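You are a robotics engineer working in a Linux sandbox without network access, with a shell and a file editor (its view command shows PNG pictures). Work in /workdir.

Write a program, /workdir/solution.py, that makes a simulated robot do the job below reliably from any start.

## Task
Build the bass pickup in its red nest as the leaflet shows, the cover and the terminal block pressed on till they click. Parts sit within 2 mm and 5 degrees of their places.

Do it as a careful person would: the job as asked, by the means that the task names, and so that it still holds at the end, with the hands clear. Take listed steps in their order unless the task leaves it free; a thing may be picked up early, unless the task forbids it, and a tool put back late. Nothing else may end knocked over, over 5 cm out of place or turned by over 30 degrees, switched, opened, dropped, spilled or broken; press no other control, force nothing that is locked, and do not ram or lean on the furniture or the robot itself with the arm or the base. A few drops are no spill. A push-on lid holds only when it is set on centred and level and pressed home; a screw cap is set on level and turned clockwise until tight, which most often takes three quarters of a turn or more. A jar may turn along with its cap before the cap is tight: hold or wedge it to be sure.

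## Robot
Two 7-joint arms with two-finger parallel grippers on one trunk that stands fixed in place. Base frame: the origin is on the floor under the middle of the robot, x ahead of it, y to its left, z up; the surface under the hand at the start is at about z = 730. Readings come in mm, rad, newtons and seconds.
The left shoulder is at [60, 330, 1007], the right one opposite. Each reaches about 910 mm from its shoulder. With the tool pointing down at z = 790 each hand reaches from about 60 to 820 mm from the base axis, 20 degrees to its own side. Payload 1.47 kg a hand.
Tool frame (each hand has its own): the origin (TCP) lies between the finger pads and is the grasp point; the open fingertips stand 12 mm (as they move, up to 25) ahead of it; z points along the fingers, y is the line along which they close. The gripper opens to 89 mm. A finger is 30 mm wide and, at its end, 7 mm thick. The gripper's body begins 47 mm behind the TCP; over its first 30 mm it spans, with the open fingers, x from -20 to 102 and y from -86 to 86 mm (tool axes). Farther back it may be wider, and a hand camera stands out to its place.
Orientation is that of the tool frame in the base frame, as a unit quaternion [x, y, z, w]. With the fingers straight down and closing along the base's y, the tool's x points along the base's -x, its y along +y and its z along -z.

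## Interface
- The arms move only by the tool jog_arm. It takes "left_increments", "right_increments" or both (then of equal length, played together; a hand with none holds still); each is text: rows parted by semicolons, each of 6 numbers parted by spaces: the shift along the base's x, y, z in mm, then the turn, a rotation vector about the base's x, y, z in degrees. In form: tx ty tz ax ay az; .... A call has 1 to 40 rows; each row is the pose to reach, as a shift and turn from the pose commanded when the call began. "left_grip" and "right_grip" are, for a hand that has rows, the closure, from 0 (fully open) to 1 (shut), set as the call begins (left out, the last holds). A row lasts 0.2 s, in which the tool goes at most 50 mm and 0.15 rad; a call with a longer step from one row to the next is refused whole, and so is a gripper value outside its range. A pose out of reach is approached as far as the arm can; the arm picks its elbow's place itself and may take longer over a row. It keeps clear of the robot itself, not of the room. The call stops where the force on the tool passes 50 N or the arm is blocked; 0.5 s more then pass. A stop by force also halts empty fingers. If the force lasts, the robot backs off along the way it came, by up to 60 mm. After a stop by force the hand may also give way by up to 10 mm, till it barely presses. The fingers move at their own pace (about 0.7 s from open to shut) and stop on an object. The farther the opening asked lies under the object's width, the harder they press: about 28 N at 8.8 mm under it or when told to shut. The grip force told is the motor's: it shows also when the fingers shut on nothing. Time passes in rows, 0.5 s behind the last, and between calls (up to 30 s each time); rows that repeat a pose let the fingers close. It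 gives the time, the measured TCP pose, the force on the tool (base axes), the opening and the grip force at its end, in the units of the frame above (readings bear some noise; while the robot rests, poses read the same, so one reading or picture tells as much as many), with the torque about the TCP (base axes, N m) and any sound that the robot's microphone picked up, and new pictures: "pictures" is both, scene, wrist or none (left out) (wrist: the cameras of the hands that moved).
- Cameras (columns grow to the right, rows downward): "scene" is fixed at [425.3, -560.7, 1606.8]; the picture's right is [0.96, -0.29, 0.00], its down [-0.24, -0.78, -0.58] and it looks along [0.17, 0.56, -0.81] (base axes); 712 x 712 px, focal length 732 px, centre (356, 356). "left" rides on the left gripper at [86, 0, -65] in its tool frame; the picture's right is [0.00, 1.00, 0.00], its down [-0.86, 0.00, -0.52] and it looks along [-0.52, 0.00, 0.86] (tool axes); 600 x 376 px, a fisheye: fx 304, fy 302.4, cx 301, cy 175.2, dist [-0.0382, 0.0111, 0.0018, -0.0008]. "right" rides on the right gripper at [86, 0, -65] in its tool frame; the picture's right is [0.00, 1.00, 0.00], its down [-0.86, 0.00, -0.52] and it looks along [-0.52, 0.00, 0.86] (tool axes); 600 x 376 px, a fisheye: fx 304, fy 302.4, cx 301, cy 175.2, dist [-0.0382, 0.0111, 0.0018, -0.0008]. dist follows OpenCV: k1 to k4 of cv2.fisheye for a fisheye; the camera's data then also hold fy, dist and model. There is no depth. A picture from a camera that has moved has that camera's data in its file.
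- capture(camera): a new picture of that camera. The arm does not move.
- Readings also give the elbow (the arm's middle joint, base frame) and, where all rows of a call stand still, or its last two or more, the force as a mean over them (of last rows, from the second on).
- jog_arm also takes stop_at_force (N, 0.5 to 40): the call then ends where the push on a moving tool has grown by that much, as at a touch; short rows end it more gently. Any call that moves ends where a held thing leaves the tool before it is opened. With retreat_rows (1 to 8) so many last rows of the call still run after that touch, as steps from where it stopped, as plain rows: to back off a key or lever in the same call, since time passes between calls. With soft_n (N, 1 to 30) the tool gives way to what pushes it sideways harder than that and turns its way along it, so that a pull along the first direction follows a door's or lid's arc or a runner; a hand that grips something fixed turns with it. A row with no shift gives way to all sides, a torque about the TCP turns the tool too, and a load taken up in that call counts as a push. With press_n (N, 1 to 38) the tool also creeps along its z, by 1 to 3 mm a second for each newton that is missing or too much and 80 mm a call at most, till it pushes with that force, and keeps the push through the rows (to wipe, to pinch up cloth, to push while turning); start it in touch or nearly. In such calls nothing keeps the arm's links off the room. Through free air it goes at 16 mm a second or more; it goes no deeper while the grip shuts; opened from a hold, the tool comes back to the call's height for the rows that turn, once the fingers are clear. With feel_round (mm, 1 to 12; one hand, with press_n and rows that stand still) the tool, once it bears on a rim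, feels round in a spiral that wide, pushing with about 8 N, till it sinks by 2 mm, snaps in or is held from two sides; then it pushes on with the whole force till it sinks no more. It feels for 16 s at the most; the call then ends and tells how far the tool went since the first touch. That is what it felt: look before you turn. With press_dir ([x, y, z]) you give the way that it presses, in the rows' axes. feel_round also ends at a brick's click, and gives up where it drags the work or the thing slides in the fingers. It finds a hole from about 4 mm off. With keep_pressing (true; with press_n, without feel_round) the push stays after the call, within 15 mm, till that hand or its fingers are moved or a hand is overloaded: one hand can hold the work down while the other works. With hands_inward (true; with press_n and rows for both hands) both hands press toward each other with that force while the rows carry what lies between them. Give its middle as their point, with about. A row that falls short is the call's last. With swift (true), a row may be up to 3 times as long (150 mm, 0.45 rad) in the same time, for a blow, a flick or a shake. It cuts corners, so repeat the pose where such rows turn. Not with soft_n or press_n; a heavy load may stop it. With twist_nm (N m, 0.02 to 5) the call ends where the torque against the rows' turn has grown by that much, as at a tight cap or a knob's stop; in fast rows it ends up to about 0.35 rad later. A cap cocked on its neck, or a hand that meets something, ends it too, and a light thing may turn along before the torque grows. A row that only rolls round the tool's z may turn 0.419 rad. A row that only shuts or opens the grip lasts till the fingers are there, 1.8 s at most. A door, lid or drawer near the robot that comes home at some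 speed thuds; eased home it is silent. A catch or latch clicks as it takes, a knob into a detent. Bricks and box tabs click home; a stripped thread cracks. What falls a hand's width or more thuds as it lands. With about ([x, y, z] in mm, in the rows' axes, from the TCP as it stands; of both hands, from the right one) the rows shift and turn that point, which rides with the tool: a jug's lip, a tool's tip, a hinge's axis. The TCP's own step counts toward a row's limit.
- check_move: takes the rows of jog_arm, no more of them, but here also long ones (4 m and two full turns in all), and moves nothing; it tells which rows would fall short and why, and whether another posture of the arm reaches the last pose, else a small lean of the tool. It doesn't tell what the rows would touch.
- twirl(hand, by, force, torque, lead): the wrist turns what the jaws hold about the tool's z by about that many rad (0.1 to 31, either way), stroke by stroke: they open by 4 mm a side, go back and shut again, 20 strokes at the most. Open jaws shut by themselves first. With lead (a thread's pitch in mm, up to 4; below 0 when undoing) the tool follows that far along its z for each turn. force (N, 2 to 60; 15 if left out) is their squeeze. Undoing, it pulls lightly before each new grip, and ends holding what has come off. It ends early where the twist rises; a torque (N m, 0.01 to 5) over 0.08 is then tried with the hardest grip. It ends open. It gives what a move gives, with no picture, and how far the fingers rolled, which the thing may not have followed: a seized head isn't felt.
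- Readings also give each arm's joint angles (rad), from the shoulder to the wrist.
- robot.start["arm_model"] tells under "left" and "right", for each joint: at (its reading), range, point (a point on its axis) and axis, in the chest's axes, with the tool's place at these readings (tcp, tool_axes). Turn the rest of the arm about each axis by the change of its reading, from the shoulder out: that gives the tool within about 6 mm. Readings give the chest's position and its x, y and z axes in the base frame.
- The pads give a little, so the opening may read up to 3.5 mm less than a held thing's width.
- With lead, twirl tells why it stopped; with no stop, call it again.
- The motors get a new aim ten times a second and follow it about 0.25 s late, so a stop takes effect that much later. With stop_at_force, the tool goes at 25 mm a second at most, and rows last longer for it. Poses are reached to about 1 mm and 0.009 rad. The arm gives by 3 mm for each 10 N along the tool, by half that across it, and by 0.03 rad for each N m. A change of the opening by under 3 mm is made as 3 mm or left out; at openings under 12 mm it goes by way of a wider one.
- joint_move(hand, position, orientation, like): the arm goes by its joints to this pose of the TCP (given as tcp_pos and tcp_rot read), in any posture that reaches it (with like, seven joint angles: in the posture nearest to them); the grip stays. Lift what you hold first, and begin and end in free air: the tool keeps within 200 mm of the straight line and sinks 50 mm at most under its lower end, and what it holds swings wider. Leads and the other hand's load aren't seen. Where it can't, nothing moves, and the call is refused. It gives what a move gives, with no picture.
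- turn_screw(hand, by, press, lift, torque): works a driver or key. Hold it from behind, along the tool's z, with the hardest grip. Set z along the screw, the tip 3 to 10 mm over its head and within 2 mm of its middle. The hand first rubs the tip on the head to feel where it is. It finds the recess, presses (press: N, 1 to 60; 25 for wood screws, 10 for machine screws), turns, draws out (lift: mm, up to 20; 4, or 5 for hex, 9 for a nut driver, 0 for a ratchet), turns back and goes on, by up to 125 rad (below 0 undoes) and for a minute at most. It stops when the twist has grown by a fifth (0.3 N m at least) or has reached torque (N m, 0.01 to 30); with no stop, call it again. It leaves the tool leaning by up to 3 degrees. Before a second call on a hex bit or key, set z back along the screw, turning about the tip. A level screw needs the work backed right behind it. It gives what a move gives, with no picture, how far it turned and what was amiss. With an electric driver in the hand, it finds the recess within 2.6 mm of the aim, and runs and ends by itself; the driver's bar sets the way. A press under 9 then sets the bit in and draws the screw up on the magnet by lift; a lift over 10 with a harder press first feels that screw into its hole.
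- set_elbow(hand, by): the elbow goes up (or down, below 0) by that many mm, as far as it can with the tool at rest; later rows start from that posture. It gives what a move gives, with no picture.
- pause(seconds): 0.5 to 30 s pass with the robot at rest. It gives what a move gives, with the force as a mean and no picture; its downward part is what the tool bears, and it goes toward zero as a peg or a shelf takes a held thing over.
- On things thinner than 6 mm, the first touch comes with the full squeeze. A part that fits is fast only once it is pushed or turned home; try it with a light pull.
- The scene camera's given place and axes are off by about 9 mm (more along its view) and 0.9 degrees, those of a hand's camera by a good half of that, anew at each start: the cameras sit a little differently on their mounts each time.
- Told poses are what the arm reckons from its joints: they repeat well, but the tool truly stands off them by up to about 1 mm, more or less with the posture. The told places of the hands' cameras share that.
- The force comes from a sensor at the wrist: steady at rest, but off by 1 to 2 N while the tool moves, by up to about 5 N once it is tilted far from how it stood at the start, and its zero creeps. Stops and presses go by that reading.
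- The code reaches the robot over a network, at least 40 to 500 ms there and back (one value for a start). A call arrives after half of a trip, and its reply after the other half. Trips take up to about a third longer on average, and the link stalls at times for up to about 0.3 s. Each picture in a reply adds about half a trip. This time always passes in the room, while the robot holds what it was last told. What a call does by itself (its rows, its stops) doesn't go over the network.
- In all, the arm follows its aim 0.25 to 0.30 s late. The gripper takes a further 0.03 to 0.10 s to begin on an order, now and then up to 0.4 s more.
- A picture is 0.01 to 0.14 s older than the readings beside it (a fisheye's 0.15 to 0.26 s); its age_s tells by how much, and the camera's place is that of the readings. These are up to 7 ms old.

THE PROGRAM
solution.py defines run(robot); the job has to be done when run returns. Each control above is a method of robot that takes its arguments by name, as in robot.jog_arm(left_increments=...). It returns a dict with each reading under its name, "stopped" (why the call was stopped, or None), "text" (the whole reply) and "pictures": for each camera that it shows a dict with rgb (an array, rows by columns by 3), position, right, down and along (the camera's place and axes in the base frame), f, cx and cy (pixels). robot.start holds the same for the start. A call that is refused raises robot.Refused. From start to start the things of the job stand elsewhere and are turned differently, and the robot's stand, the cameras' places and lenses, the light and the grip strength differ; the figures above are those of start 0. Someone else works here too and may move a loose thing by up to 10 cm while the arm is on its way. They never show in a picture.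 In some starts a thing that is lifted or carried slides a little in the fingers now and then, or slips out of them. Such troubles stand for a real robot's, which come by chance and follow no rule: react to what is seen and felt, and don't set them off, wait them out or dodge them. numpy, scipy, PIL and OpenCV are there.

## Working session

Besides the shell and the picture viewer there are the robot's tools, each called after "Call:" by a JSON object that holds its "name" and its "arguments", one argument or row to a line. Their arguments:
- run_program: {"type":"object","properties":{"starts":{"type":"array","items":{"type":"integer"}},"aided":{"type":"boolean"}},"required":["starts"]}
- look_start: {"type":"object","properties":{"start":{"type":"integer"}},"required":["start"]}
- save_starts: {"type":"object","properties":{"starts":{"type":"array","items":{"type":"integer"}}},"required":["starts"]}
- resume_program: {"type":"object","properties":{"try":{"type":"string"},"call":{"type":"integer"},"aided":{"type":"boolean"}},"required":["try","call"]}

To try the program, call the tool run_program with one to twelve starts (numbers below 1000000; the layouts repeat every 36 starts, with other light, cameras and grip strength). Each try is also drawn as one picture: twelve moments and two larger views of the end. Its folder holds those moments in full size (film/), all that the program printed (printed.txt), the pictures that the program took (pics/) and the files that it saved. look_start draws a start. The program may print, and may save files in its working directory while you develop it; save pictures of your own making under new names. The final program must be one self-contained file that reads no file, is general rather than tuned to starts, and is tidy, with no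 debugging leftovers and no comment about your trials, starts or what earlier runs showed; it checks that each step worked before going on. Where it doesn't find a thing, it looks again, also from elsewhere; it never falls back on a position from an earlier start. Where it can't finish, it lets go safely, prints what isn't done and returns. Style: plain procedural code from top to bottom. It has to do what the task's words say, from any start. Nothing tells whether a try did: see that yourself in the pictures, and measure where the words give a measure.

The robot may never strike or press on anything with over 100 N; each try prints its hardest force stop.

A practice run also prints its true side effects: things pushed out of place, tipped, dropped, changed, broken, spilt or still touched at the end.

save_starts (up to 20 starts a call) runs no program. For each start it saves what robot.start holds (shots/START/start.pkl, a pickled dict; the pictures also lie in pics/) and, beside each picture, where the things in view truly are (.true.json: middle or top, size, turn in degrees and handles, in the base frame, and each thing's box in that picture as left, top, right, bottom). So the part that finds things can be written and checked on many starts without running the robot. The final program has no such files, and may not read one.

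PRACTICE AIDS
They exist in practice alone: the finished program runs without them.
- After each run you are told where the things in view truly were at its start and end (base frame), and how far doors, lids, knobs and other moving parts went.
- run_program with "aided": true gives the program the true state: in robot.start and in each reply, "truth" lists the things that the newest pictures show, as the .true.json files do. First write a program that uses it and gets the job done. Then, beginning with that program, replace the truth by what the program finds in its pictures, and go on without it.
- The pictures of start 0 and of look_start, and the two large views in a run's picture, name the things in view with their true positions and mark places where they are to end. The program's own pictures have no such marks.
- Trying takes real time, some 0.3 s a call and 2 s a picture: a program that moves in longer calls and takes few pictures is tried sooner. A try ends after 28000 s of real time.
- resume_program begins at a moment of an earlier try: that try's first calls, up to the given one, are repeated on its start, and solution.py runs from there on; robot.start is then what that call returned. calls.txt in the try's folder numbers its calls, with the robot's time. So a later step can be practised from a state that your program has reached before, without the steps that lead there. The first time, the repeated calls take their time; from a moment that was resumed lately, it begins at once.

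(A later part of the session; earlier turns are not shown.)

```bash
cd /workdir && cat src/d_vision.py
```

```text
# ---------------------------------------------------------------- colours

# log(red / green) and log(blue / green), counted from those of the mat
COLOURS = {"mat": (0, 0), "wood": (0.57, -0.33), "grey": (0.43, -0.01), "green": (-0.07, -0.35),
           "cream": (0.47, -0.17), "orange": (0.95, -0.52), "red": (1.38, -0.14)}
USUAL_SHARE = {"baseplate": 0.5, "spacer": 0.55, "magnet": 0.5, "cream": 0.85, "black": 0.55,
               "pole": 0.5, "cover": 0.65, "block": 0.6}
COLOUR_OF = {"nest": "red", "baseplate": "green", "spacer": "wood", "magnet": "grey", "cream": "cream",
             "black": "grey", "pole": "grey", "cover": "grey", "block": "orange"}


def chroma(rgb):
    logs = np.log(cv2.GaussianBlur(rgb.astype(np.float32), (0, 0), 0.7) + 8)
    return logs[..., [0, 2]] - logs[..., 1:2]


def mat_tint(views):
    """The mat's colour as this camera sees it."""
    values = np.concatenate([chroma(view["rgb"])[::3, ::3].reshape(-1, 2) for view in views])
    tint = np.array([-0.42, 0.0])
    for radius in (0.25, 0.15, 0.1):
        tint = np.median(values[np.linalg.norm(values - tint, axis=1) < radius], 0)
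    return tint


def colour_map(view, colour):
    """For each pixel, how surely it has that colour."""
    if "colours" not in view:
        values = chroma(view["rgb"]) - arms[view["hand"]]["tint"].astype(np.float32)
        misses = np.array([np.sum((values - np.float32(centre)) ** 2, -1) for centre in COLOURS.values()])
        weights = np.exp((misses.min(0) - misses) / (2 * 0.07 ** 2))
        view["colours"] = dict(zip(COLOURS, np.uint8(255 * weights / weights.sum(0))))
    maps = view["colours"]
    return (maps[colour] + np.float32(0.6 * (colour in ("wood", "grey"))) * maps["cream"]) / np.float32(255)


# ---------------------------------------------------------------- fitting edge models to pictures

def view_tool(view):
    return frame(arms[view["hand"]]["offset"]) @ view["told"]


def camera(view):
    return view_tool(view) @ arms[view["hand"]]["mount"]


def finger_shadows(width, grow=1.5):
    """Boxes, in the tool's frame, for what of the gripper can hide a thing from its camera."""
    tip = fingertip(width)
    boxes = [box(0, 0, -90, -55, 60, 150)]
    for s in (1, -1):
        boxes += [box(0, s * (width / 2 + 3.8 + grow / 2), tip - 18, tip + grow, 30 + 2 * grow, 7.6 + 2 * grow),
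                  box(0, s * (width / 2 + 6.3 + grow / 2), tip - 42, tip - 15, 30 + 2 * grow, 12.6 + 2 * grow),
                  box(0, s * (width / 2 + 16), tip - 90, tip - 38, 40, 46)]
    return boxes


def finger_edges(width):
    tip, half = fingertip(width), width / 2
    return np.vstack([piece for s in (1, -1) for piece in (
        edge((15, s * (half + 7.6), tip - 15), (15, s * (half + 7.6), tip - 4), X, X, 1),
        edge((13.5, s * (half + 2.5), tip), (13.5, s * (half + 5.2), tip), X, X, 0.4),
        edge((-10, s * half, tip - 1.8), (10, s * half, tip - 1.8), X, X, 1.5),
        edge((-14.75, s * half, tip - 20), (-14.75, s * half, tip - 6), X, X, 1.5))])


def edge_places(model, pose):
    """Places and directions of a model's samples, for a pose in the camera's frame."""
    points, tangents = carry(pose, model[:, :3]), model[:, 3:6] @ pose[:3, :3].T
    return points + model[:, 12:] * unit(np.cross(tangents, points)), tangents


def in_picture(view, points):
    pixels = to_pixels(view, points)
    height, width = view["rgb"].shape[:2]
    return ((pixels > 4) & (pixels < (width - 5, height - 5))).all(-1) & (unit(points)[..., 2] > 0.53)


def visible_edges(view, model, pose, boxes, outline=False):
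    """The samples that show in a view; with outline, only those on the thing's silhouette."""
    points, _ = edge_places(model, pose)
    facing = np.sum(model[:, 6:12].reshape(-1, 2, 3) @ pose[:3, :3].T * -unit(points)[:, None], -1)
    shown = (facing.max(1) > 0.05) & in_picture(view, points) & ~hidden(np.zeros(3), points, boxes)
    return model[shown & (facing.min(1) < 0.1)] if outline else model[shown]


def edge_normals(view, model, pose):
    """The samples' pixels, and the unit normals of their edges there, pointing out of the thing."""
    points, tangents = edge_places(model, pose)
    pixels = to_pixels(view, points)
    along = unit(to_pixels(view, points + 0.1 * tangents) - pixels)
    normals = np.stack([-along[:, 1], along[:, 0]], 1)
    outward = (model[:, 6:9] + model[:, 9:12]) @ pose[:3, :3].T + points - carry(pose, model[:, :3])
    signs = np.sum((to_pixels(view, points + 0.1 * outward) - pixels) * normals, 1)
    return pixels, np.where(signs[:, None] < 0, -normals, normals)


def seek_edges(view, model, pose, reach, colour):
    """Where the picture's edge lies nearest to each sample: pixels, normals and weights.

    With a colour, the edge sought is where that colour ends."""
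    pixels, normals = edge_normals(view, model, pose)
    steps = np.arange(-reach - 2.5, reach + 2.51, 0.5)
    sideways = np.arange(-1.5, 1.6)[:, None] * (normals[:, None, ::-1] * (1, -1))
    grid = (pixels[:, None] + steps[:, None] * normals[:, None])[:, :, None] + sideways[:, None]
    profile = sample(view["light"] if colour is None else colour_map(view, colour), grid).mean(2)
    slope = 2 * ndimage.gaussian_filter1d(profile, 1.3, axis=1, order=1, mode="nearest")
    if colour is None:
        slope = np.linalg.norm(slope, axis=2)
        strength = 116 * slope / (profile.mean(2) + 0.004) ** 0.55
    else:
        slope = np.maximum(-slope, 0)
        strength = 70 * slope
    peaks = (slope >= np.roll(slope, -1, 1)) & (slope > np.roll(slope, 1, 1)) & (np.abs(steps) <= reach + 0.25)
    merit = np.where(peaks, strength / (strength + 10) * np.exp(-(steps / reach) ** 2), 0)
    rows, best = np.arange(len(model)), np.clip(merit.argmax(1), 1, len(steps) - 2)
    before, at, after = (slope[rows, best + k] for k in (-1, 0, 1))
    found = steps[best] + 0.5 * np.clip(0.5 * (before - after) / (before - 2 * at + after - 1e-12), -0.5, 0.5)
    power = np.where(merit.max(1) > 0, strength[rows, best] ** 2, 0)
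    return pixels + found[:, None] * normals, normals, power / (power + 36)


def solve(scene, spread, reaches, colour=None, start=None):
    """The numbers that lay a scene's models on their pictures' edges, and the share of edges met.

    scene(numbers) lists (view, model, pose, hiding boxes), the last two in the camera's frame.
    Each number is expected within its spread of zero."""
    spread = np.asarray(spread, float)
    numbers, free = np.zeros(len(spread)) if start is None else start.copy(), np.flatnonzero(spread)
    for reach in reaches:
        items = scene(numbers)
        models = [visible_edges(view, model, pose, boxes, colour is not None) for view, model, pose, boxes in items]
        if sum(map(len, models)) < 8:
            return numbers, 0.0
        found = [seek_edges(item[0], model, item[2], reach, colour) for item, model in zip(items, models)]
        targets, normals, weights = (np.concatenate(parts) for parts in zip(*found))
        trials = [numbers] + [numbers + 1e-3 * np.eye(len(spread))[k] for k in free]
        pixels = np.array([np.concatenate([to_pixels(item[0], edge_places(model, item[2])[0])
                                           for item, model in zip(scene(trial), models)]) for trial in trials])
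        misses = np.sum((pixels - targets) * normals, -1)
        slopes, step = (misses[1:] - misses[0]).T / 1e-3, np.zeros(len(free))
        for k in range(8):
            trust = weights / (1 + ((misses[0] + slopes @ step) / max(0.3, 0.6 * reach / (1 + k))) ** 2)
            step = -np.linalg.solve(slopes.T @ (slopes * trust[:, None]) + np.diag(spread[free] ** -2.0),
                                    slopes.T @ (trust * misses[0]) + numbers[free] / spread[free] ** 2)
        numbers[free] += step
    return numbers, float(np.mean(weights * np.exp(-((misses[0] + slopes @ step) / 0.8) ** 2)))


def fit(views, model, pose, spread, reaches=(3, 2, 1.5), colour=None, hiders=(), start=None):
    """A model's pose, refined on pictures within the spread (mm, degrees, own axes), and the share of edges met."""
    backs = [inverse(camera(view)) for view in views]
    boxes = [moved(back @ view_tool(view), finger_shadows(view["width"])) + moved(back, hiders)
             for view, back in zip(views, backs)]
    if start is not None:
        step = inverse(pose) @ start
        start = np.r_[step[:3, 3], turn_between(frame(), step)]

    def scene(six):
        trial = pose @ nudge(six)
        return [(view, model, back @ trial, hiding) for view, back, hiding in zip(views, backs, boxes)]

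    numbers, share = solve(scene, spread, reaches, colour, start)
    return pose @ nudge(numbers), share


# ---------------------------------------------------------------- searching the bench by colour

def level_grid(region, level, step):
    """Points over a region (x from, x to, y from, y to)."""
    xs, ys = np.meshgrid(np.arange(*region[:2], step), np.arange(*region[2:], step), indexing="ij")
    return np.stack([xs, ys, np.full(xs.shape, level)], -1).astype(np.float32)


def open_pixels(view, known):
    """For each pixel, whether it shows something else than the fingers and the known boxes."""
    clear = np.zeros(view["rgb"].shape[:2], np.uint8)
    cv2.circle(clear, (int(view["cx"]), int(view["cy"])), int(view["fx"]), 1, -1)
    clear[[0, 1, -2, -1]] = clear[:, [0, 1, -2, -1]] = 0
    boxes = moved(view_tool(view), finger_shadows(view["width"], 2.0)) + list(known)
    for centre, half in moved(inverse(camera(view)), boxes):
        for outline in to_pixels(view, carry(centre, CUBE_FACES * half)):
            cv2.fillPoly(clear, [outline.round().astype(np.int32)], 0)
    return clear.astype(np.float32)


def plan_view(views, colour, grid, known=()):
    """The share of a colour at each point of a grid, over all views, and how well each point is seen."""
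    total, seen = np.zeros(grid.shape[:2], np.float32), np.zeros(grid.shape[:2], np.float32)
    for view in views:
        back = inverse(camera(view)).astype(np.float32)
        points = np.float32(grid) @ back[:3, :3].T + back[:3, 3]
        clear = open_pixels(view, known)
        both = sample(np.dstack([clear, clear * colour_map(view, colour)]), to_pixels(view, points))
        weight = (300 * float(camera(view)[2, 3] - grid[0, 0, 2]) / np.einsum("ijk,ijk->ij", points, points)) ** 2
        seen += weight * both[..., 0]
        total += weight * both[..., 1]
    return total / (seen + 1e-3), seen


def stencil(length, width, yaw, step):
    """A kernel that rewards a colour inside a footprint, and counts it against the bands around it."""
    radius = int((np.hypot(length, width) / 2 + 12) / step)
    xs, ys = np.mgrid[-radius:radius + 1, -radius:radius + 1] * step
    along, across = np.abs(carry(turn(Z, -yaw), np.stack([xs, ys, 0 * xs], -1))[..., :2]).transpose(2, 0, 1)
    if length == width:
        along = across = np.hypot(xs, ys)
    gap = 2.0 + 0.06 * width
    beyond, beside = along - length / 2, across - width / 2
    inside = (beyond <= -1) & (beside <= -1)
    sides = (beside > gap) & (beside <= gap + 4) & ((length == width) | (beyond < 0))
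    ends = (beyond > gap) & (beyond <= gap + 4) & ((length == width) | (beside < 0))
    return np.float32(inside / inside.sum() - 0.7 * sides / sides.sum() - 0.6 * ends / ends.sum())


def match(views, colour, footprint, grid, count=1, known=(), allowed=True):
    """The best places on a grid for a footprint of that colour: a list of (score, frame)."""
    length, width = footprint
    share, _ = plan_view(views, colour, grid, known)
    best, yaws = np.full(share.shape, -9, np.float32), np.zeros(share.shape, np.float32)
    for yaw in [0] if length == width else np.arange(0, 180, 7.5 if length > 3 * width else 15):
        score = cv2.filter2D(share, -1, stencil(length, width, yaw, grid[1, 0, 0] - grid[0, 0, 0]),
                             borderType=cv2.BORDER_CONSTANT)
        yaws[score > best] = yaw
        best = np.maximum(best, score)
    best, found = np.where(allowed, best, -9), []
    for _ in range(count):
        i, j = np.unravel_index(best.argmax(), best.shape)
        found.append((float(best[i, j]), frame(grid[i, j]) @ turn(Z, yaws[i, j])))
        near = np.s_[max(i - 80, 0):i + 80, max(j - 80, 0):j + 80]
        local = np.abs(carry(inverse(found[-1][1]), grid[near]))
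        best[near][(local[..., 0] < 0.5 * length + 6) & (local[..., 1] < 0.5 * width + 6)] = -9
    return found


# ---------------------------------------------------------------- the cameras, the nest and its surroundings

WORK, TABLE = (310, 960, -640, 620), 730.0


def rough_nest(views):
    score, pose = match(views, "red", (176, 90), level_grid(WORK, TABLE + MAT_HEIGHT + NEST_HEIGHT, 3.0))[0]
    return pose if score > 0.5 else None


def calibrate(hand, views, nest):
    """Fit a camera's mount to its views of the nest and of its own fingers. Returns the nest and the share met."""
    def unpack(numbers):
        return MOUNT @ nudge(numbers[:6]), nest @ nudge(np.r_[numbers[6:9], 0, 0, numbers[9]])

    def scene(numbers, model, fingers=False):
        mount, pose = unpack(numbers)
        back = inverse(mount)
        items = [(view, model, back @ inverse(view["told"]) @ pose, moved(back, finger_shadows(view["width"], 4)))
                 for view in views]
        return items + [(view, finger_edges(view["width"]), back, []) for view in views if fingers]

    body = np.vstack([rim(0, 0, -1.9, 176, 90, 6, step=4), rim(0, 0, -NEST_HEIGHT, 176, 90, 6, face=-Z, step=4)])
    spread = np.array([4, 4, 7, 0.6, 0.6, 0.6, 9, 9, 0, 4])
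    numbers, _ = solve(lambda trial: scene(trial, body), spread, (16, 12, 8, 5, 3), "red")
    arms[hand]["mount"], nest = unpack(numbers)
    label = level_grid((66, 84, -43, -36), 0, 1.0)
    nest = min([nest, nest @ turn(Z, 180)], key=lambda pose: plan_view(views[-2:], "red", carry(pose, label))[0].mean())
    nest, numbers[6:] = nest @ shift(2), 0
    numbers, _ = solve(lambda trial: scene(trial, EDGES["nest"]), spread, (4, 3), start=numbers)
    spread[8] = 3
    numbers, share = solve(lambda trial: scene(trial, EDGES["nest"], True), spread, (8, 6, 4, 3, 2, 1.5), start=numbers)
    arms[hand]["mount"], nest = unpack(numbers)
    return nest, share


def rectangle_box(points, low, high, grow):
    (x, y), (length, width), yaw = cv2.minAreaRect(points[:, :2].astype(np.float32))
    return shift(x, y, (low + high) / 2) @ turn(Z, yaw), np.array([length + grow, width + grow, high - low]) / 2


def patches(mask, least):
    """The connected patches of a mask with at least that many points, the largest first."""
    _, labels, stats, _ = cv2.connectedComponentsWithStats(mask.astype(np.uint8))
    areas = stats[1:, cv2.CC_STAT_AREA]
    return [labels == k + 1 for k in np.argsort(-areas) if areas[k] >= least]


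def on_mat(points, margin=0.0):
    centre, half = bench["floors"][1]
    return (np.abs(carry(inverse(centre), points))[..., :2] < half[:2] - margin).all(-1)
< truncated lines 289-292 >
...HEIGHT - MAT_HEIGHT * ~on_mat(points)


def bare_around(points):
    """How far (mm) the mat was seen to be bare around points."""
    return sample(bench["bare"], (points[..., 1::-1] - (WORK[2], WORK[0])) / 2)


def map_bench(views):
    """Find the mat, its bare places and the leaflet that stands on it."""
    level = bench["nest"][2, 3] - NEST_HEIGHT
    grid = level_grid(WORK, level, 2.0)
    share, seen = plan_view(views, "mat", grid)
    mat = rectangle_box(grid[patches(ndimage.binary_opening(share > 0.5, iterations=2), 1)[0]], level - MAT_HEIGHT, level, 4)
    bench["floors"] = [box(650, 0, level - 200, level - MAT_HEIGHT, 1400, 2400), mat]
    bench["bare"] = np.float32(2 * ndimage.distance_transform_edt(share > 0.6))
    bench["leaflet"], bench["racks"] = [], []
    behind = (share < 0.5) & (seen > 0.02) & (grid[..., 0] > bench["nest"][0, 3] + 70) & on_mat(grid)
    for sheet in patches(cv2.morphologyEx(behind.astype(np.uint8), cv2.MORPH_OPEN, np.ones((45, 45))), 1)[:1]:
        foot = grid[sheet][grid[sheet][:, 0] < grid[sheet][:, 0].min() + 25]
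        bench["leaflet"].append((shift(foot[:, 0].min() - 2, (foot[:, 1].max() + foot[:, 1].min()) / 2, level)
                                 @ turn(Y, 30) @ shift(60, 0, 170), np.array([60, np.ptp(foot[:, 1]) / 2 + 4, 170])))


def map_racks(views):
    """Find the low wooden racks and rests on the mat."""
    level = bench["nest"][2, 3] - NEST_HEIGHT
    grid = level_grid(WORK, level + REST_HEIGHT, 2.0)
    share, _ = plan_view(views, "wood", grid, known_boxes(1.5))
    wood = ndimage.binary_closing((share > 0.45) & on_mat(grid, 25), iterations=2)
    bench["racks"] = [rectangle_box(grid[patch], level, level + REST_HEIGHT, 4) for patch in patches(wood, 8)]


# ---------------------------------------------------------------- finding the parts

def known_boxes(grow, but=None, with_nest=True):
    """Boxes for the leaflet, the nest and the larger parts, except the part at that pose."""
    boxes = bench["leaflet"] + (assembly() if with_nest else [])
    for kind in loose.keys() - {"pole"}:
        boxes += [solid for pose in loose[kind] if pose is not but for solid in moved(pose, SOLIDS[kind])]
    return moved(frame(), boxes, grow)


def around(pose, reach):
    x, y = pose[:2, 3]
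    return x - reach, min(x + reach, WORK[1]), y - reach, y + reach


def floors_for(kind, but, on_nest):
    """What a part may lie on: its height, a test for places over it, and the boxes that hide the part there."""
    long, nest = SIZE[kind][0] > 70, bench["nest"]
    mat, known = nest[2, 3] - NEST_HEIGHT, known_boxes(2.5, but)
    floors = [(mat, lambda grid: on_mat(grid, -60 if long else -5), known)]
    if kind in ("spacer", "magnet"):
        floors.append((mat + REST_HEIGHT, on_mat, known))
    else:
        floors.append((mat - MAT_HEIGHT, lambda grid: ~on_mat(grid, -40 if long else 1), known))
    if on_nest:
        alike = [name for name in fitted if COLOUR_OF[kind_of(name)] == COLOUR_OF[kind]]
        known = [solid for name in alike for solid in moved(pose_in_nest(name), SOLIDS[kind_of(name)], 1.0)]
        known += known_boxes(2.5, but, False)
        tops = {0} | {round((inverse(nest) @ pose_in_nest(name))[2, 3] + SIZE[kind_of(name)][2] / 2) for name in fitted}
        floors += [(nest[2, 3] + top, lambda grid: (np.abs(carry(inverse(nest), grid))[..., :2] < (95, 50)).all(-1), known)
                   for top in tops]
    return floors


def candidates(views, kind, region, count, but=None, on_nest=False):
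    """Rough poses, with their scores and the best first, at which the views may show a part."""
    length, width, height = SIZE[kind]
    ways = {"pole": [(0, (9, 9), 22), (90, (22, 7), 7)], "block": [(90, (15, 22), 12)]}.get(
        kind, [(0, (length, width), height)])
    found, kept = [], []
    for (floor, over, known), (roll, footprint, top) in product(floors_for(kind, but, on_nest), ways):
        grid = level_grid(region, floor + top, 2.5 if length > 70 else 1.5)
        allowed = over(grid)
        for score, pose in match(views, COLOUR_OF[kind], footprint, grid, count, known, allowed) if allowed.any() else ():
            found.append((score, pose @ shift(z=half_height(kind, turn(Y, roll)) - top) @ turn(Y, roll)))
    for score, pose in sorted(found, key=lambda item: -item[0]):
        if all(np.linalg.norm((pose - other)[:2, 3]) > (20 if roll_of(pose) else 13) for _, other in kept):
            kept.append((score, pose))
    return kept[:count]


def upright_spread(pose, sideways, up, tip, spin):
    """Spreads for a fit, in the axes of a part that may lie rolled. The tip may differ between its x and y."""
    about_x, about_y = np.broadcast_to(tip, 2)
    if roll_of(pose) % 180:
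        return [up, sideways, sideways, spin, about_y, about_x]
    return [sideways, sideways, up, about_x, about_y, spin]


def slid_to(view, pose, level):
    """The pose at another height that a view shows at the same place."""
    way = pose[:3, 3] - camera(view)[:3, 3]
    return frame(way * (level - pose[2, 3]) / way[2]) @ pose


def face_marks(view, pose, side):
    """How grey (screws) and how dark (socket) the middle of the block's upper (1) or lower (-1) face looks."""
    ys = np.arange(-8, 8.1, 0.5)
    strips = np.array([[(x, y, 7.5 * side) for y in ys] for x in (0, -4.6, 4.6)])
    pixels = to_pixels(view, carry(inverse(camera(view)) @ pose, strips))
    redness, light = sample(chroma(view["rgb"])[..., 0], pixels), sample(view["light"][..., 0], pixels)
    grey = np.median(redness[1:]) - np.percentile(redness[0], 25)
    dark = 1 - np.median(light[0]) / np.median(light[1:])
    return grey, dark


def refine_block(views, rough, outlined, edged):
    """Tell a standing block from a lying one by its upper face, and a lying one's screws from its socket."""
    view, (x, y, _) = views[0], rough[:3, 3]
    floors = {float(floor_under(np.array([x + dx, y + dy, 0]))) for dx in (-12, 12) for dy in (-12, 12)}
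    fits = {}
    for roll in (0, 90):
        ways = [slid_to(view, frame(rough[:3, 3]) @ turn(Z, heading(rough[:3, 1]) + spin) @ turn(Y, roll),
                        floor + half_height("block", turn(Y, roll))) for floor in floors for spin in (0, 45, 90, 135)]
        fits[roll] = max((edged(way, outlined(way, 0.5, 0), 0.7, 0.3) for way in ways), key=lambda result: result[1])
    grey, dark = face_marks(view, fits[0][0], 1)
    if fits[0][1] > 0.7 * fits[90][1] and (grey > 0.2 or dark > 0.5):
        return fits[0][0] @ turn(Y, 0 if grey > 0.2 and dark < 0.75 else 180), fits[0][1]
    pose, share = fits[90]
    toward = unit(camera(view)[:3, 3] - pose[:3, 3]) @ pose[:3, 2]
    screws = face_marks(view, pose, np.sign(toward))[0] > 0.08 if abs(toward) > 0.42 else None
    backward = pose[:3, 2] @ rough[:3, 2] < 0 if screws is None else screws != (toward > 0)
    return (pose @ turn(X, 180) if backward else pose), share


def refine(views, kind, rough, but=None, fallen=False):
    """The pose of a loose part from a rough one, and the share of its edges that the views bear out.

    A small part keeps about its height and its slope, unless it may have fallen."""
    hiders = [solid for solid in known_boxes(0, but) if np.linalg.norm(solid[0][:3, 3] - rough[:3, 3]) < 170]
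    views = sorted(views, key=lambda view: np.linalg.norm(camera(view)[:3, 3] - rough[:3, 3]))
    views = [view for view in views if in_picture(view, carry(inverse(camera(view)), rough[:3, 3]))][:3] or views[:1]
    scale = 300 / np.linalg.norm(camera(views[0])[:3, 3] - rough[:3, 3])
    disc = kind == "pole" and not roll_of(rough)

    def outlined(pose, up, tip):
        reaches = [max(reach * scale, 2.5) for reach in (7, 5, 3, 2, 1)[0 if SIZE[kind][0] > 70 else 1:]]
        return fit(views, OUTLINES["disc" if disc else kind], pose, upright_spread(pose, 5, up, tip, 0 if disc else 15),
                   reaches, COLOUR_OF[kind], hiders)[0]

    def edged(pose, start, up, tip):
        return fit(views, OUTLINES["disc"] if disc else EDGES[kind], pose,
                   upright_spread(pose, 4, up, tip, 0 if disc else 15), (max(1.2 * scale, 3), 3, 2, 1.5, 1.5),
                   None, hiders, start)

    if kind == "block":
        return refine_block(views, rough, outlined, edged)
    if SIZE[kind][0] < 70:
        up, tip = (5, 0 if kind == "pole" else (0, 8)) if fallen else (0.3 if kind == "pole" else 1.2, 0)
        return edged(rough, outlined(rough, up if fallen else 0, tip), up, tip)
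    level, free = outlined(rough, 0, 0), outlined(rough, 6, 5)
    half = free @ nudge(np.r_[0, 0, 0, turn_between(frame(), inverse(free) @ level) / 2])
    flips = [frame(), turn(Z, 180)] if kind == "baseplate" else [frame()]
    starts = (level, free, half, outlined(slid_to(views[0], level, level[2, 3] + 10), 6, 5))
    pose, _ = max((edged(rough @ flip, start @ flip, 6, 8) for start in starts for flip in flips),
                  key=lambda result: result[1])
    return edged(pose, None, 6, 8)


def colour_share(view, kind, pose):
    """How much of a part's upper face shows its colour."""
    rest = pose @ turn(Y, -roll_of(pose))
    length, width, height = np.abs(turn(Y, roll_of(pose))[:3, :3]) @ SIZE[kind]
    spots = np.stack(np.meshgrid(*[np.linspace(-0.3, 0.3, 7) * side for side in (length, width)], [height / 2]), -1)
    points = carry(inverse(camera(view)) @ rest, spots.reshape(-1, 3))
    return float(np.mean(sample(colour_map(view, COLOUR_OF[kind]), to_pixels(view, points)) * in_picture(view, points)))


def judge(views, kind, rough, but=None, fallen=False):
    """How well views bear out a part near a rough pose (about 1 if they do), and its refined pose."""
    pose, share = refine(views, kind, rough, but, fallen)
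    return share * min(max(colour_share(view, kind, pose) for view in views) / 0.4, 1) / USUAL_SHARE[kind], pose


def is_new(kind, pose, but=None):
    """Whether a pose is apart from those of the loose parts of its kind that are known already."""
    return all(np.linalg.norm((pose - other)[:2, 3]) > (15 if roll_of(pose) or roll_of(other) else 9)
               for other in loose[kind] if other is not but)


def examine(view, kind, guess):
    """The pose of a part that is thought to lie at a guess, from one close view; None if it doesn't show."""
    results = [judge([view], kind, guess, guess)]
    if results[0][0] < 0.85:
        results += [judge([view], kind, pose, guess)
                    for score, pose in candidates([view], kind, around(guess, 130), 3 if kind == "pole" else 1, guess)
                    if score > 0.3 and is_new(kind, pose, guess)]
    merit, pose = max(results, key=lambda result: result[0])
    return pose if merit > 0.55 else None


def map_poles(views, region, least):
    """Add the poles that the views show in a region to the list of loose ones."""
    poles = loose.setdefault("pole", [])
    wanted = sum(kind_of(name) == "pole" for name in SEATS if name not in fitted)
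    for score, pose in candidates(views, "pole", region, wanted) if wanted else ():
        if score > least and all(np.linalg.norm((pose - other)[:2, 3]) > (20 if roll_of(pose) or roll_of(other) else 13)
                                 for other in poles):
            poles.append(pose)


def map_parts(views):
    """Find all the parts that are not in yet, the most telling ones first."""
    loose.clear()
    for kind in ("baseplate", "block", "cream", "cover", "magnet", "spacer", "black"):
        wanted = sum(kind_of(name) == kind for name in SEATS if name not in fitted)
        found = [pose for score, pose in candidates(views, kind, WORK, wanted) if score > 0.25] if wanted else []
        loose[kind] = [refine(views, kind, pose)[0] for pose in found]
    map_racks(views)
    map_poles(views, WORK, 0.45)


# ---------------------------------------------------------------- the held part and its seat

def sight_assembly(view, hiders):
    """What a view adds to the known place of the nest and all in it, as a frame to put in front of their poses."""
    pieces = [EDGES["nest"]]
    for name in fitted:
        if kind_of(name) != "pole":
            pose, model = inverse(bench["nest"]) @ pose_in_nest(name), EDGES[kind_of(name)].copy()
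            model[:, :3] = carry(pose, model[:, :3])
            model[:, 3:12] = (model[:, 3:12].reshape(-1, 3) @ pose[:3, :3].T).reshape(-1, 9)
            pieces.append(model)
    nest, share = fit([view], np.vstack(pieces), bench["nest"], [2, 2, 2, 0.4, 0.4, 0.6], (7, 5, 3, 2, 1.5),
                      hiders=hiders + moved(frame(), assembly(), -0.4))
    return nest @ inverse(bench["nest"]), share


def sight_seat(view, name, hiders):
    """A part's seat as a view shows it, measured on the part that guides it."""
    mend, _ = sight_assembly(view, hiders)
    if name == "baseplate":
        return mend @ seat_of(name)
    guide = "baseplate" if kind_of(name) != "pole" else "cream bobbin" if SEATS[name][1, 3] > 0 else "black bobbin"
    pose, _ = fit([view], EDGES[kind_of(guide)], mend @ pose_in_nest(guide), [0.3, 0.3, 0.2, 0.05, 0.05, 0.2], (2, 1.5, 1.5),
                  hiders=hiders + moved(mend, assembly(), -0.4))
    return pose @ (SEATS[name] if guide == "baseplate" else inverse(SEATS[guide]) @ SEATS[name])


def sight_held(view, kind, held):
    """A held part's pose in the tool's frame, from where it was last known, and how well its edges are met."""
    long = SIZE[kind][0] > 50
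    spread = np.array([2, 0.4, 1, 0.7 if long else 0.2, 1.5 if long else 0.7, 0 if kind == "pole" else 1.0])
    pads = shift(z=fingertip(view["width"]) - 3)

    def slid(x, z, angle):
        prior = view_tool(view) @ pads @ shift(x, 0, z) @ turn(Y, angle) @ inverse(pads) @ held
        pose, share = fit([view], EDGES[kind], prior, spread, (6, 4, 3, 2, 1.5, 1.5))
        return share * (0.85 if x or z or angle else 1), inverse(view_tool(view)) @ pose

    results = [slid(*step) for step in ((0, 0, 0), (4, 0, 0), (-4, 0, 0), (0, 3, 0), (0, 0, 5), (0, 0, -5))]
    if max(share for share, _ in results) < 0.7 * USUAL_SHARE[kind]:
        results += [slid(*step) for step in product(range(-20, 21, 5) if long else (-4, 0, 4), (0, 4), (-12, -6, 0, 6, 12))]
    share, pose = max(results, key=lambda result: result[0])
    return pose, share


def sight_fitted(view, name):
    """Where a part that has been let go stands, in its seat's frame, and the share of its edges met."""
    kind = kind_of(name)
    seat = sight_seat(view, name, moved(seat_of(name), SOLIDS[kind], 1.0))
    hiders = moved(seat @ inverse(seat_of(name)), assembly(), -0.4)
    model, spread = (OUTLINES["disc"], [0.3, 0.3, 5, 0, 0, 0]) if kind == "pole" else (EDGES[kind], [0.7, 0.7, 4, 1, 3, 1])
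    pose, share = max((fit([view], model, seat, spread, (4, 3, 2, 1.5, 1.5), None, hiders, raised(seat, height))
                       for height in np.arange(0, ENTRY[kind] + 1, 2.0)), key=lambda result: result[1])
    return inverse(seat) @ pose, share * min(colour_share(view, kind, pose) / 0.4, 1)
```

```bash
cd /workdir && cat src/e_planning.py src/f_work.py
```

```text
# ---------------------------------------------------------------- planning a move

# How far the fingertips may reach down a part's side, the deepest first.
DEPTHS = {"baseplate": (4.2,), "spacer": (2.8, 4.5), "magnet": (2.8, 4.5), "cream": (10, 7, 4.5),
          "black": (10, 7, 4.5), "pole": (8.2, 12, 16), "cover": (14, 9), "block": (10.5, 8.5, 6.5)}
# How far short of that the floor may stop them.
FALL_SHORT = {"baseplate": 2.4}
SEAT_TILTS = (0, 7, 14, 20, 26, 33, -7, -14)
TILTS = SEAT_TILTS + (40, 46, -20, -27)
FLIP_TILTS = (48, 52, 56, -22, -26, -30, -34)


def snug_opening(width):
    return max(width + 4.5, 12.5)


def grasps(kind, roll, tilts, crosswise=False):
    """The ways to hold a part that lies with this roll: costs, tool frames in the part's frame, and its width.

    A positive tilt leans the hand so that its camera rises."""
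    rest = turn(Y, -roll) @ turn(Z, 90 * crosswise)
    length, width, height = np.abs(rest[:3, :3].T) @ SIZE[kind]
    face = np.stack(np.meshgrid(np.arange(0.5 - length / 2, length / 2), [0],
                                np.arange(0.25 - height / 2, height / 2, 0.5)), -1).reshape(-1, 3)
    if kind == "pole":
        face = face[np.abs(face[:, 2 if roll else 0]) < 1.3]
    offsets = (0, -8, 8, -16, 16) if length > 30 else np.arange(-8, 8.1, 2 if roll else 4)
    found = []
    for tilt in tilts:
        slope = abs(np.sin(np.radians(tilt)))
        for depth in (d for d in DEPTHS[kind] if d < height):
            anchor = min(15, 0.4 * depth / max(slope, 1e-3))
            for offset in offsets:
                hold = (shift(offset, 0, height / 2 - depth + anchor * slope) @ turn(Y, tilt) @ DOWN
                        @ shift(np.sign(tilt) * (15 - anchor), 0, -fingertip(width)))
                on_pad = carry(inverse(hold), face)
                on_pad = (np.abs(on_pad[:, 0]) < 15) & (on_pad[:, 2] < fingertip(width))
                if on_pad.sum() >= 16:
                    cost = (60 / on_pad.sum() + abs(face[on_pad, 0].mean()) / 6 + abs(offset) / 20
                            + (tilt / 12) ** 2 * (1 if tilt > 0 else 2))
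                    found += [(cost, rest @ hold), (cost, rest @ turn(Z, 180) @ hold)]
    return np.array([cost for cost, _ in found]), np.array([hold for _, hold in found]), width


def take_cost(hand, takes):
    """Strain, turning from where the hand is, and a penalty near grasps that have failed."""
    def angle_from(other):
        return np.degrees(np.arccos(np.clip((np.sum(takes[..., :3, :3] * other[:3, :3], (-1, -2)) - 1) / 2, -1, 1)))

    cost = np.maximum(strain(hand, takes), strain(hand, raised(takes, 40)))
    cost = cost + angle_from(tool(hand)) / 200 + (0 if hand == session.get("hand") else 0.6)
    for failed in session["failed"]:
        near = np.linalg.norm(takes[..., :3, 3] - failed[:3, 3], axis=-1) + angle_from(failed)
        cost = cost + 6 * np.exp(-near / 8)
    return cost


def best_move(kind, pose, ways, goals, goal_costs, slide, skew=0):
    """The cheapest way for one hand to take a part and let it go at most `slide` above one of the goals.

    With a skew, the jaws come down at that angle to the part and turn it as they shut."""
    costs, holds, width = ways
    rest, squared = obstacles(but=pose), pose @ turn(Z, skew)
    best = {"cost": np.inf}
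    if not len(goals) or (skew and lift_needed(raised(squared, 2)[None], SOLIDS[kind], rest)[0] > 0):
        return best
    wide = width / np.cos(np.radians(skew)) + 36 * abs(np.tan(np.radians(skew))) + 10
    openings = (min(wide, FULL_OPEN),) * 2 if skew else (wide, snug_opening(width))
    spins = spins_of(kind)[:12] if kind == "pole" and not roll_of(pose) else np.array([frame()])
    takes = (squared @ spins)[None] @ holds[:, None]
    take_costs = np.array([take_cost(hand, takes) for hand in HANDS]) + costs[:, None] + abs(skew) / 5
    bounds = take_costs.min(2)
    for h, g in zip(*np.unravel_index(np.argsort(bounds, axis=None), bounds.shape)):
        if bounds[h, g] + goal_costs.min() >= best["cost"]:
            break
        puts = goals @ holds[g]
        put_costs = goal_costs + np.maximum(strain(HANDS[h], puts), strain(HANDS[h], raised(puts, 25)))
        if bounds[h, g] + put_costs.min() >= best["cost"]:
            continue
        lifts = np.array([lift_needed(takes[g], hand_boxes(width, opening), rest[2:]) for opening in openings])
        short = np.maximum(lift_needed(takes[g], hand_boxes(width, width + 2), bench["floors"]) + 0.4, 0)
        options = np.where((lifts < -0.4) & (short <= FALL_SHORT.get(kind, 0)),
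                           take_costs[h, g] + 2 * short + [[0], [2]], np.inf)
        o, s = np.unravel_index(options.argmin(), options.shape)
        keep = np.flatnonzero(options[o, s] + put_costs < best["cost"])
        if not len(keep):
            continue
        drops = np.maximum(lift_needed(puts[keep], hand_boxes(width, snug_opening(width)), rest) + 0.4, 0)
        totals = np.where(drops <= slide, options[o, s] + put_costs[keep] + drops * 2 / (slide + 1), np.inf)
        k = totals.argmin()
        if totals[k] < best["cost"]:
            best = {"cost": totals[k], "hand": HANDS[h], "take": takes[g, s], "grasp": holds[g], "width": width,
                    "opening": openings[o], "goal": goals[keep[k]], "drop": drops[k], "seat": False}
    return best


def seat_of(name):
    return (bench["nest"] if name == "baseplate" else pose_in_nest("baseplate")) @ SEATS[name]


def free_spots(name, pose, roll):
    """Poses on the bare mat, with their costs, from which the next move of a part with this roll is easy."""
    kind = kind_of(name)
    level = bench["nest"][2, 3] - NEST_HEIGHT
    rest = obstacles(but=pose)
    points = level_grid((420, 720, -320, 321), level + 4, 10.0).reshape(-1, 3)
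    room = np.minimum(gap_to(points, rest[2:]), bare_around(points))
    awkward = np.maximum(45 - room, 0) / 10 + np.hypot(points[:, 0] - 520, points[:, 1] / 2) / 80
    chosen = []
    for k in np.argsort(np.where(room > 20, awkward, np.inf))[:np.sum(room > 20)]:
        if len(chosen) < 40 and all(np.linalg.norm(points[k] - points[j]) > 28 for j in chosen):
            chosen.append(k)
    rolled = turn(Y, roll)
    goals = np.array([shift(*points[k, :2], level + half_height(kind, rolled)) @ turn(Z, yaw) @ rolled
                      for k in chosen for yaw in range(0, 360, 30)]).reshape(-1, 4, 4)
    seat = seat_of(name)
    hands = HANDS if roll else [min(HANDS, key=lambda hand: np.linalg.norm(to_shoulder(hand, seat @ DOWN)))]
    hold_costs, holds, width = grasps(kind, roll, (52,) if roll else (0,))
    onward = np.full(len(goals), np.inf)
    for hold in [hold for hold in holds[np.argsort(hold_costs)] if (turn(Y, max(roll - 90, 0)) @ hold)[2, 2] < 0][:2]:
        clear = lift_needed(goals @ hold, hand_boxes(width, width + 14), rest) < 0
        onward = np.minimum(onward, np.where(clear, np.min([strain(hand, goals @ hold) for hand in hands], 0), np.inf))
    corners = corners_of(kind) @ goals[:, :3, :3].transpose(0, 2, 1) + goals[:, None, :3, 3]
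    free = (bare_around(corners).min(1) > 2) & (lift_needed(goals, moved(frame(), SOLIDS[kind][:1], 5), rest[2:]) < 0)
    costs = np.repeat(awkward[chosen], 12) + onward + np.where(free, 0, np.inf)
    return goals[np.isfinite(costs)], costs[np.isfinite(costs)]


def plan(name, pose):
    """The next move for a part: to its seat if a hand can do that well, else to a better pose on the mat."""
    kind, roll = kind_of(name), roll_of(pose)
    if roll:
        goals, costs = free_spots(name, pose, roll - 90)
        short = goals @ turn(Y, 12 if kind == "block" else 7)
        short[:, 2, 3] += 1.0
        onward = best_move(kind, pose, grasps(kind, roll, FLIP_TILTS), np.concatenate([goals, short]),
                           np.r_[costs, costs + 2], 3.0 if kind == "block" else 1.5)
        if np.isfinite(onward["cost"]):
            return onward
    else:
        seats = seat_of(name) @ spins_of(kind)
        onward = best_move(kind, pose, grasps(kind, 0, SEAT_TILTS), seats, np.zeros(len(seats)), SLIDE[kind])
        onward["seat"] = True
        if onward["cost"] < 10:
            return onward
    usual, (goals, costs) = grasps(kind, roll, TILTS), free_spots(name, pose, roll)
    moves = [best_move(kind, pose, usual, goals, costs + 3, 1.0), onward]
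    if min(move["cost"] for move in moves) > 15:
        if kind == "block":
            moves.append(best_move(kind, pose, grasps(kind, roll, TILTS, True), goals, costs + 3, 1.0))
        elif SIZE[kind][0] > 4 * SIZE[kind][1]:
            moves += [best_move(kind, pose, usual, goals, costs + 3, 1.0, skew) for skew in (-15, 15, -30, 30, -45, 45)]
    move = min(moves, key=lambda move: move["cost"])
    return move if np.isfinite(move["cost"]) else None


# ---------------------------------------------------------------- looking about

def look_at(point, distance, sights=(Z,), hands=HANDS, yaw=None):
    """A view of a point, or None if no camera can be brought to it."""
    hand, pose = viewpoint(hands, np.asarray(point, float), distance, sights, yaw)
    return travel(hand, pose, FULL_OPEN, look=True)["view"] if hand else None


def survey_bench():
    """Look over the whole bench, calibrate both hand cameras on the nest, and find the parts."""
    views = []
    for x, height in ((620, 1045), (560, 1090)):
        views += [travel(hand, survey_pose(hand, x, y, height), FULL_OPEN, look=True)["view"]
                  for hand, ys in (("left", (270, 130, -10)), ("right", (-290, -140, 10))) for y in ys]
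        for hand in HANDS:
            arms[hand]["tint"] = mat_tint([view for view in views if view["hand"] == hand])
        rough = rough_nest(views)
        if rough is not None:
            break
    else:
        return False
    bench["nest"] = rough
    map_bench(views)
    nests = {}
    for hand in HANDS:
        views += filter(None, [look_at(rough[:3, 3], 200, hands=[hand], yaw=yaw) for yaw in (160 * SIDE[hand], 0)])
        nests[hand] = calibrate(hand, [view for view in views if view["hand"] == hand], rough)
    bench["nest"] = frame(np.mean([nest[:3, 3] for nest, _ in nests.values()], 0),
                          max(nests.values(), key=lambda result: result[1])[0][:3, :3])
    for hand in HANDS:
        arms[hand]["offset"] = bench["nest"][:3, 3] - nests[hand][0][:3, 3]
    map_bench(views)
    map_parts(views)
    return True


def search_bench():
    """Find the loose parts anew, from lower down and from other places than at first."""
    places = [(x, y * side, TABLE) for side in (1, -1) for x, y in ((520, 0), (520, 200), (560, 400), (780, 330), (740, 110))]
    map_parts([view for view in (look_at(place, 250) for place in places) if view])


def search_near(kind, place):
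    """Look from two sides for a part that has fallen or been moved near a place. Returns whether it was found."""
    point = (*place[:2], TABLE + MAT_HEIGHT)
    views = [view for view in (look_at(point, 215, [Z + s * 0.4 * Y]) for s in (1, -1)) if view]
    found = candidates(views, kind, around(frame(place), 170), 9 if kind == "pole" else 3, on_nest=True) if views else []
    results = [judge(views, kind, pose, fallen=True) for score, pose in found if score > 0.3 and is_new(kind, pose)]
    merit, pose = max(results, key=lambda result: result[0], default=(0, None))
    if merit > 0.45:
        loose[kind].insert(0, pose)
    return merit > 0.45


def forget(kind, pose):
    loose[kind] = [other for other in loose[kind] if other is not pose]


def update(view, kind, pose):
    """Bring a loose part up to date with a view. Returns its new pose, or None if it had to be sought."""
    seen = examine(view, kind, pose) if view else None
    forget(kind, pose)
    if seen is None or np.linalg.norm((seen - pose)[:3, 3]) > 12:
        if not search_near(kind, (pose if seen is None else seen)[:3, 3]) and seen is not None:
            loose[kind].insert(0, seen)
        return None
    loose[kind].insert(0, seen)
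    map_poles([view], around(seen, 90), 0.72)
    return seen


def lookout(move):
    """A pose short of a grasp from which the hand's camera sees the part, or None."""
    tilt = np.degrees(np.arcsin(move["take"][2, 0]))
    for part in (1, 0.5, 0):
        pose = move["take"] @ shift(z=20) @ turn(Y, part * (np.clip(tilt, 0, 35) - tilt)) @ shift(z=-65)
        if strain(move["hand"], pose) < np.inf and lift_needed(pose[None], hand_boxes(12, look_opening(move)), obstacles())[0] < -5:
            return pose
    return None


def look_opening(move):
    return min(move["opening"] + 35, FULL_OPEN)


def reach_for(name):
    """Bring a hand over a loose part. Returns its pose and a move that a fresh look bears out, or None."""
    kind = kind_of(name)
    for _ in range(6):
        if not loose[kind]:
            return None
        planned = ((pose, plan(name, pose)) for pose in loose[kind])
        pose, move = next((pair for pair in planned if pair[1]), (loose[kind][0], None))
        if kind == "block" and roll_of(pose) % 180:
            pose = update(look_at(pose[:3, 3], 135, [Z + s * 0.85 * pose[:3, 2] for s in (1, -1)]), kind, pose)
            if pose is None:
                continue
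            move = plan(name, pose)
        stand = lookout(move) if move else None
        view = (look_at(pose[:3, 3], 165) if stand is None
                else travel(move["hand"], stand, look_opening(move), look=True)["view"])
        seen = update(view, kind, pose)
        if seen is not None and np.linalg.norm((seen - pose)[:3, 3]) < 4:
            move = plan(name, seen)
            if move and (stand is None or move["hand"] == view["hand"]):
                return seen, move
    return None


# ---------------------------------------------------------------- handling

def lower(hand, goal, force, slow=4.0, up=Z):
    """Go down to a goal, slowly at the end, and stop at a touch."""
    start, near = aim(hand), raised(goal, slow, up)
    if (start - near)[:3, 3] @ up > 1:
        frames = between(start, near, 5) + between(near, goal, 1.2)
    else:
        frames = between(start, goal, 1.2)
    return jog(hand, frames + [goal], stop_at_force=force)


def rise(hand, height, opening=None, look=False):
    """Go straight up, gently at first."""
    steps = [step for step in (1.5, 4, 9, 18, 32) if step < height] + [height]
    return jog(hand, [raised(aim(hand), step) for step in steps], opening, look)


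def set_opening(hand, opening):
    return jog(hand, [aim(hand)], opening)


def is_held(move):
    return -4.5 < arms[move["hand"]]["width"] - move["width"] < 3


def take(kind, pose, move):
    """Grasp a part and lift it. Returns its pose in the tool's frame, or None if it isn't held."""
    hand, goal, up = move["hand"], move["take"], (pose @ turn(Y, -roll_of(pose)))[:3, 2]
    travel(hand, raised(goal, 22, up), move["opening"])
    set_opening(hand, move["opening"])
    touched = lower(hand, goal, 3, up=up)["stopped"]
    if np.linalg.norm((tool(hand) - goal)[:3, 3]) < 2.5 + FALL_SHORT.get(kind, 0):
        if touched:
            rise(hand, max(fingertip(move["width"]) - fingertip(move["opening"]) - 0.8, 0.3))
        set_opening(hand, 0)
        if is_held(move):
            held = inverse(tool(hand)) @ goal @ inverse(move["grasp"])
            held[1, 3] = 0
            forget(kind, pose)
            rise(hand, 18)
            return held
        set_opening(hand, move["opening"])
    session["failed"].append(goal)
    rise(hand, 32)
    return None


def bring(kind, move, held, goal, height):
    """Carry a held part to that height over a goal. Returns a view there, or None if the part was lost."""
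    reply = travel(move["hand"], raised(goal @ inverse(held), height), load=moved(held, SOLIDS[kind], 2), look=True)
    return reply["view"] if is_held(move) else None


def let_go(move, opening):
    set_opening(move["hand"], opening)
    rise(move["hand"], 20)


def set_down(kind, move, held, goal):
    """Stand a held part on the bench for another grasp. Returns whether it got there."""
    hand = move["hand"]
    view = bring(kind, move, held, goal, 22)
    if view is None:
        return False
    held, _ = sight_held(view, kind, held)
    jog(hand, between(aim(hand), raised(goal @ inverse(held), 12), 10))
    lower(hand, raised(goal @ inverse(held), -4), 2.5, 8)
    pose, roll = tool(hand) @ held, roll_of(goal)
    let_go(move, move["width"] + 12)
    rise(hand, 25)
    level = goal[2, 3] - half_height(kind, goal) + half_height(kind, turn(Y, roll))
    loose[kind].insert(0, shift(*pose[:2, 3], level) @ turn(Z, heading(pose[:3, 1]) - 90) @ turn(Y, roll))
    return True


def line_up(name, move, held, view):
    """Bring a held part exactly over its seat, just clear of what guides it.

    Returns the tool frame that would seat it and the part's pose in the tool's frame, or None if it was lost."""
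    kind, hand = kind_of(name), move["hand"]
    for look in range(4):
        held, _ = sight_held(view, kind, held)
        part = view_tool(view) @ held
        seats = sight_seat(view, name, moved(part, SOLIDS[kind], 0.7)) @ spins_of(kind)
        seat = max(seats, key=lambda pose: np.sum(pose[:3, :3] * part[:3, :3]))
        errors = carry(part, corners_of(kind)) - carry(raised(seat, ENTRY[kind] + 3), corners_of(kind))
        done = look == 3 or np.linalg.norm(errors, axis=1).max() < 2
        over = raised(seat @ inverse(held), ENTRY[kind] + 3)
        view = jog(hand, between(aim(hand), over, 4), look=not done)["view"]
        if not is_held(move):
            return None
        if done:
            return seat @ inverse(held), held


def feel_in(name, move, goal):
    """Lower a part that is lined up, and feel for its seat if it meets a rim. Returns whether it went in."""
    kind, hand = kind_of(name), move["hand"]
    clicks = session["clicks"]

    def is_in():
        error = (tool(hand) - goal)[:3, 3]
        deep = error[2] < move["drop"] + SURELY_IN.get(kind, 1.2) and np.hypot(*error[:2]) < 4.5
        return deep or session["clicks"] > clicks

    lower(hand, raised(goal, move["drop"] - 1.5), 3, ENTRY[kind] + 6)
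    for width in (3, 5):
        if not is_held(move) or (is_in() and (kind in SURELY_IN or width > 3)):
            break
        jog(hand, [aim(hand)] * 2, press_n=FEEL_FORCE.get(kind, 4), feel_round=width, press_dir=[0, 0, -1])
    return is_held(move) and is_in()


def insert(name, move, held, origin):
    """Put a held part in its seat, or else back where it came from. Returns "in", "back" or "lost"."""
    kind, hand = kind_of(name), move["hand"]
    view = bring(kind, move, held, move["goal"], ENTRY[kind] + 10)
    for _ in range(2):
        lined = line_up(name, move, held, view) if view else None
        if lined is None:
            return "lost"
        goal, held = lined
        if feel_in(name, move, goal):
            let_go(move, snug_opening(move["width"]))
            return "in"
        if not is_held(move):
            return "lost"
        view = rise(hand, goal[2, 3] + ENTRY[kind] + 6 - aim(hand)[2, 3], look=True)["view"]
    return "back" if set_down(kind, move, held, origin) else "lost"


def press_home(name):
    """Press on a part with the fingertips till it clicks. Returns whether it did."""
    kind, clicks = kind_of(name), session["clicks"]
    opening, spins = (37, (0, 180)) if kind == "cover" else (0, (90, 270))
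    top = seat_of(name) @ shift(z=SIZE[kind][2] / 2)
    poses = np.array([top @ turn(Z, spin) @ turn(Y, tilt) @ DOWN @ shift(15 * np.sign(tilt), 0, -fingertip(opening))
                      for tilt in (0, 10, 20) for spin in spins])
    blocked = lift_needed(raised(poses, 1), hand_boxes(opening, opening), obstacles()) > 0
    costs = np.array([take_cost(hand, poses) + 50 * blocked + np.repeat([0, 3, 6], 2) for hand in HANDS])
    h, p = np.unravel_index(costs.argmin(), costs.shape)
    hand, goal = HANDS[h], poses[p]
    view = travel(hand, raised(goal, 18), opening, look=True)["view"]
    goal = sight_seat(view, name, moved(seat_of(name), SOLIDS[kind], 1.0)) @ inverse(seat_of(name)) @ goal
    jog(hand, between(aim(hand), raised(goal, 12), 4))
    lower(hand, raised(goal, -1), 3, 8)
    for force in (22, 37):
        if session["clicks"] == clicks:
            jog(hand, [aim(hand)] * 8, press_n=force, press_dir=[0, 0, -1])
    rise(hand, 20)
    return session["clicks"] > clicks


def is_seated(kind, offset, share):
    errors = carry(offset, corners_of(kind)) - corners_of(kind)
    return (share > 0.5 * USUAL_SHARE[kind] and np.abs(errors[:, :2]).max() < 1.8
            and errors[:, 2].max() < 2.0 + 0.01 * SIZE[kind][0])


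def check(name):
    """Look at a part that has been let go. Note it as fitted if it sits in its seat, else as loose."""
    kind, seat = kind_of(name), seat_of(name)
    view = rise(session["hand"], 18, FULL_OPEN, look=True)["view"]
    sightings = [sight_fitted(view, name)]
    if not is_seated(kind, *sightings[0]):
        other_side = 2 * Z - unit((camera(view) - seat)[:3, 3] * (1, 1, 0))
        view = look_at(seat[:3, 3], 135, [other_side], [session["hand"]])
        sightings += [sight_fitted(view, name)] if view else []
    if is_seated(kind, *sightings[-1]):
        offset = sightings[-1][0]
        fitted[name] = SEATS[name] @ shift(*offset[:2, 3]) @ turn(Z, heading(offset[:3, 0]))
        return True
    offset, share = max(sightings, key=lambda sighting: sighting[1])
    if share > 0.6 * USUAL_SHARE[kind]:
        loose[kind].insert(0, seat @ offset)
    else:
        search_near(kind, seat[:3, 3])
    return False


def install(name):
    """Fit one part. Returns whether it is in."""
    kind, searches, clicks = kind_of(name), 0, session["clicks"]
    for _ in range(7):
        found = reach_for(name)
        if found is None:
            searches += 1
            if searches > 1:
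                return False
            search_bench()
            continue
        pose, move = found
        held = take(kind, pose, move)
        if held is None:
            continue
        if move["seat"]:
            outcome = insert(name, move, held, pose)
        else:
            outcome = "back" if set_down(kind, move, held, move["goal"]) else "lost"
        if outcome == "lost":
            place = tool(move["hand"])[:3, 3]
            set_opening(move["hand"], snug_opening(move["width"]))
            search_near(kind, place)
        elif outcome == "in":
            if kind in ("cover", "block") and session["clicks"] == clicks:
                press_home(name)
            if check(name):
                return True
    return False


def run(robot):
    get_ready(robot)
    if survey_bench():
        for name in SEATS:
            if not install(name):
                break
    park(session["hand"])
    missing = [name for name in SEATS if name not in fitted]
    print("Not done: " + ", ".join(missing) if missing else "The pickup is built.")
```

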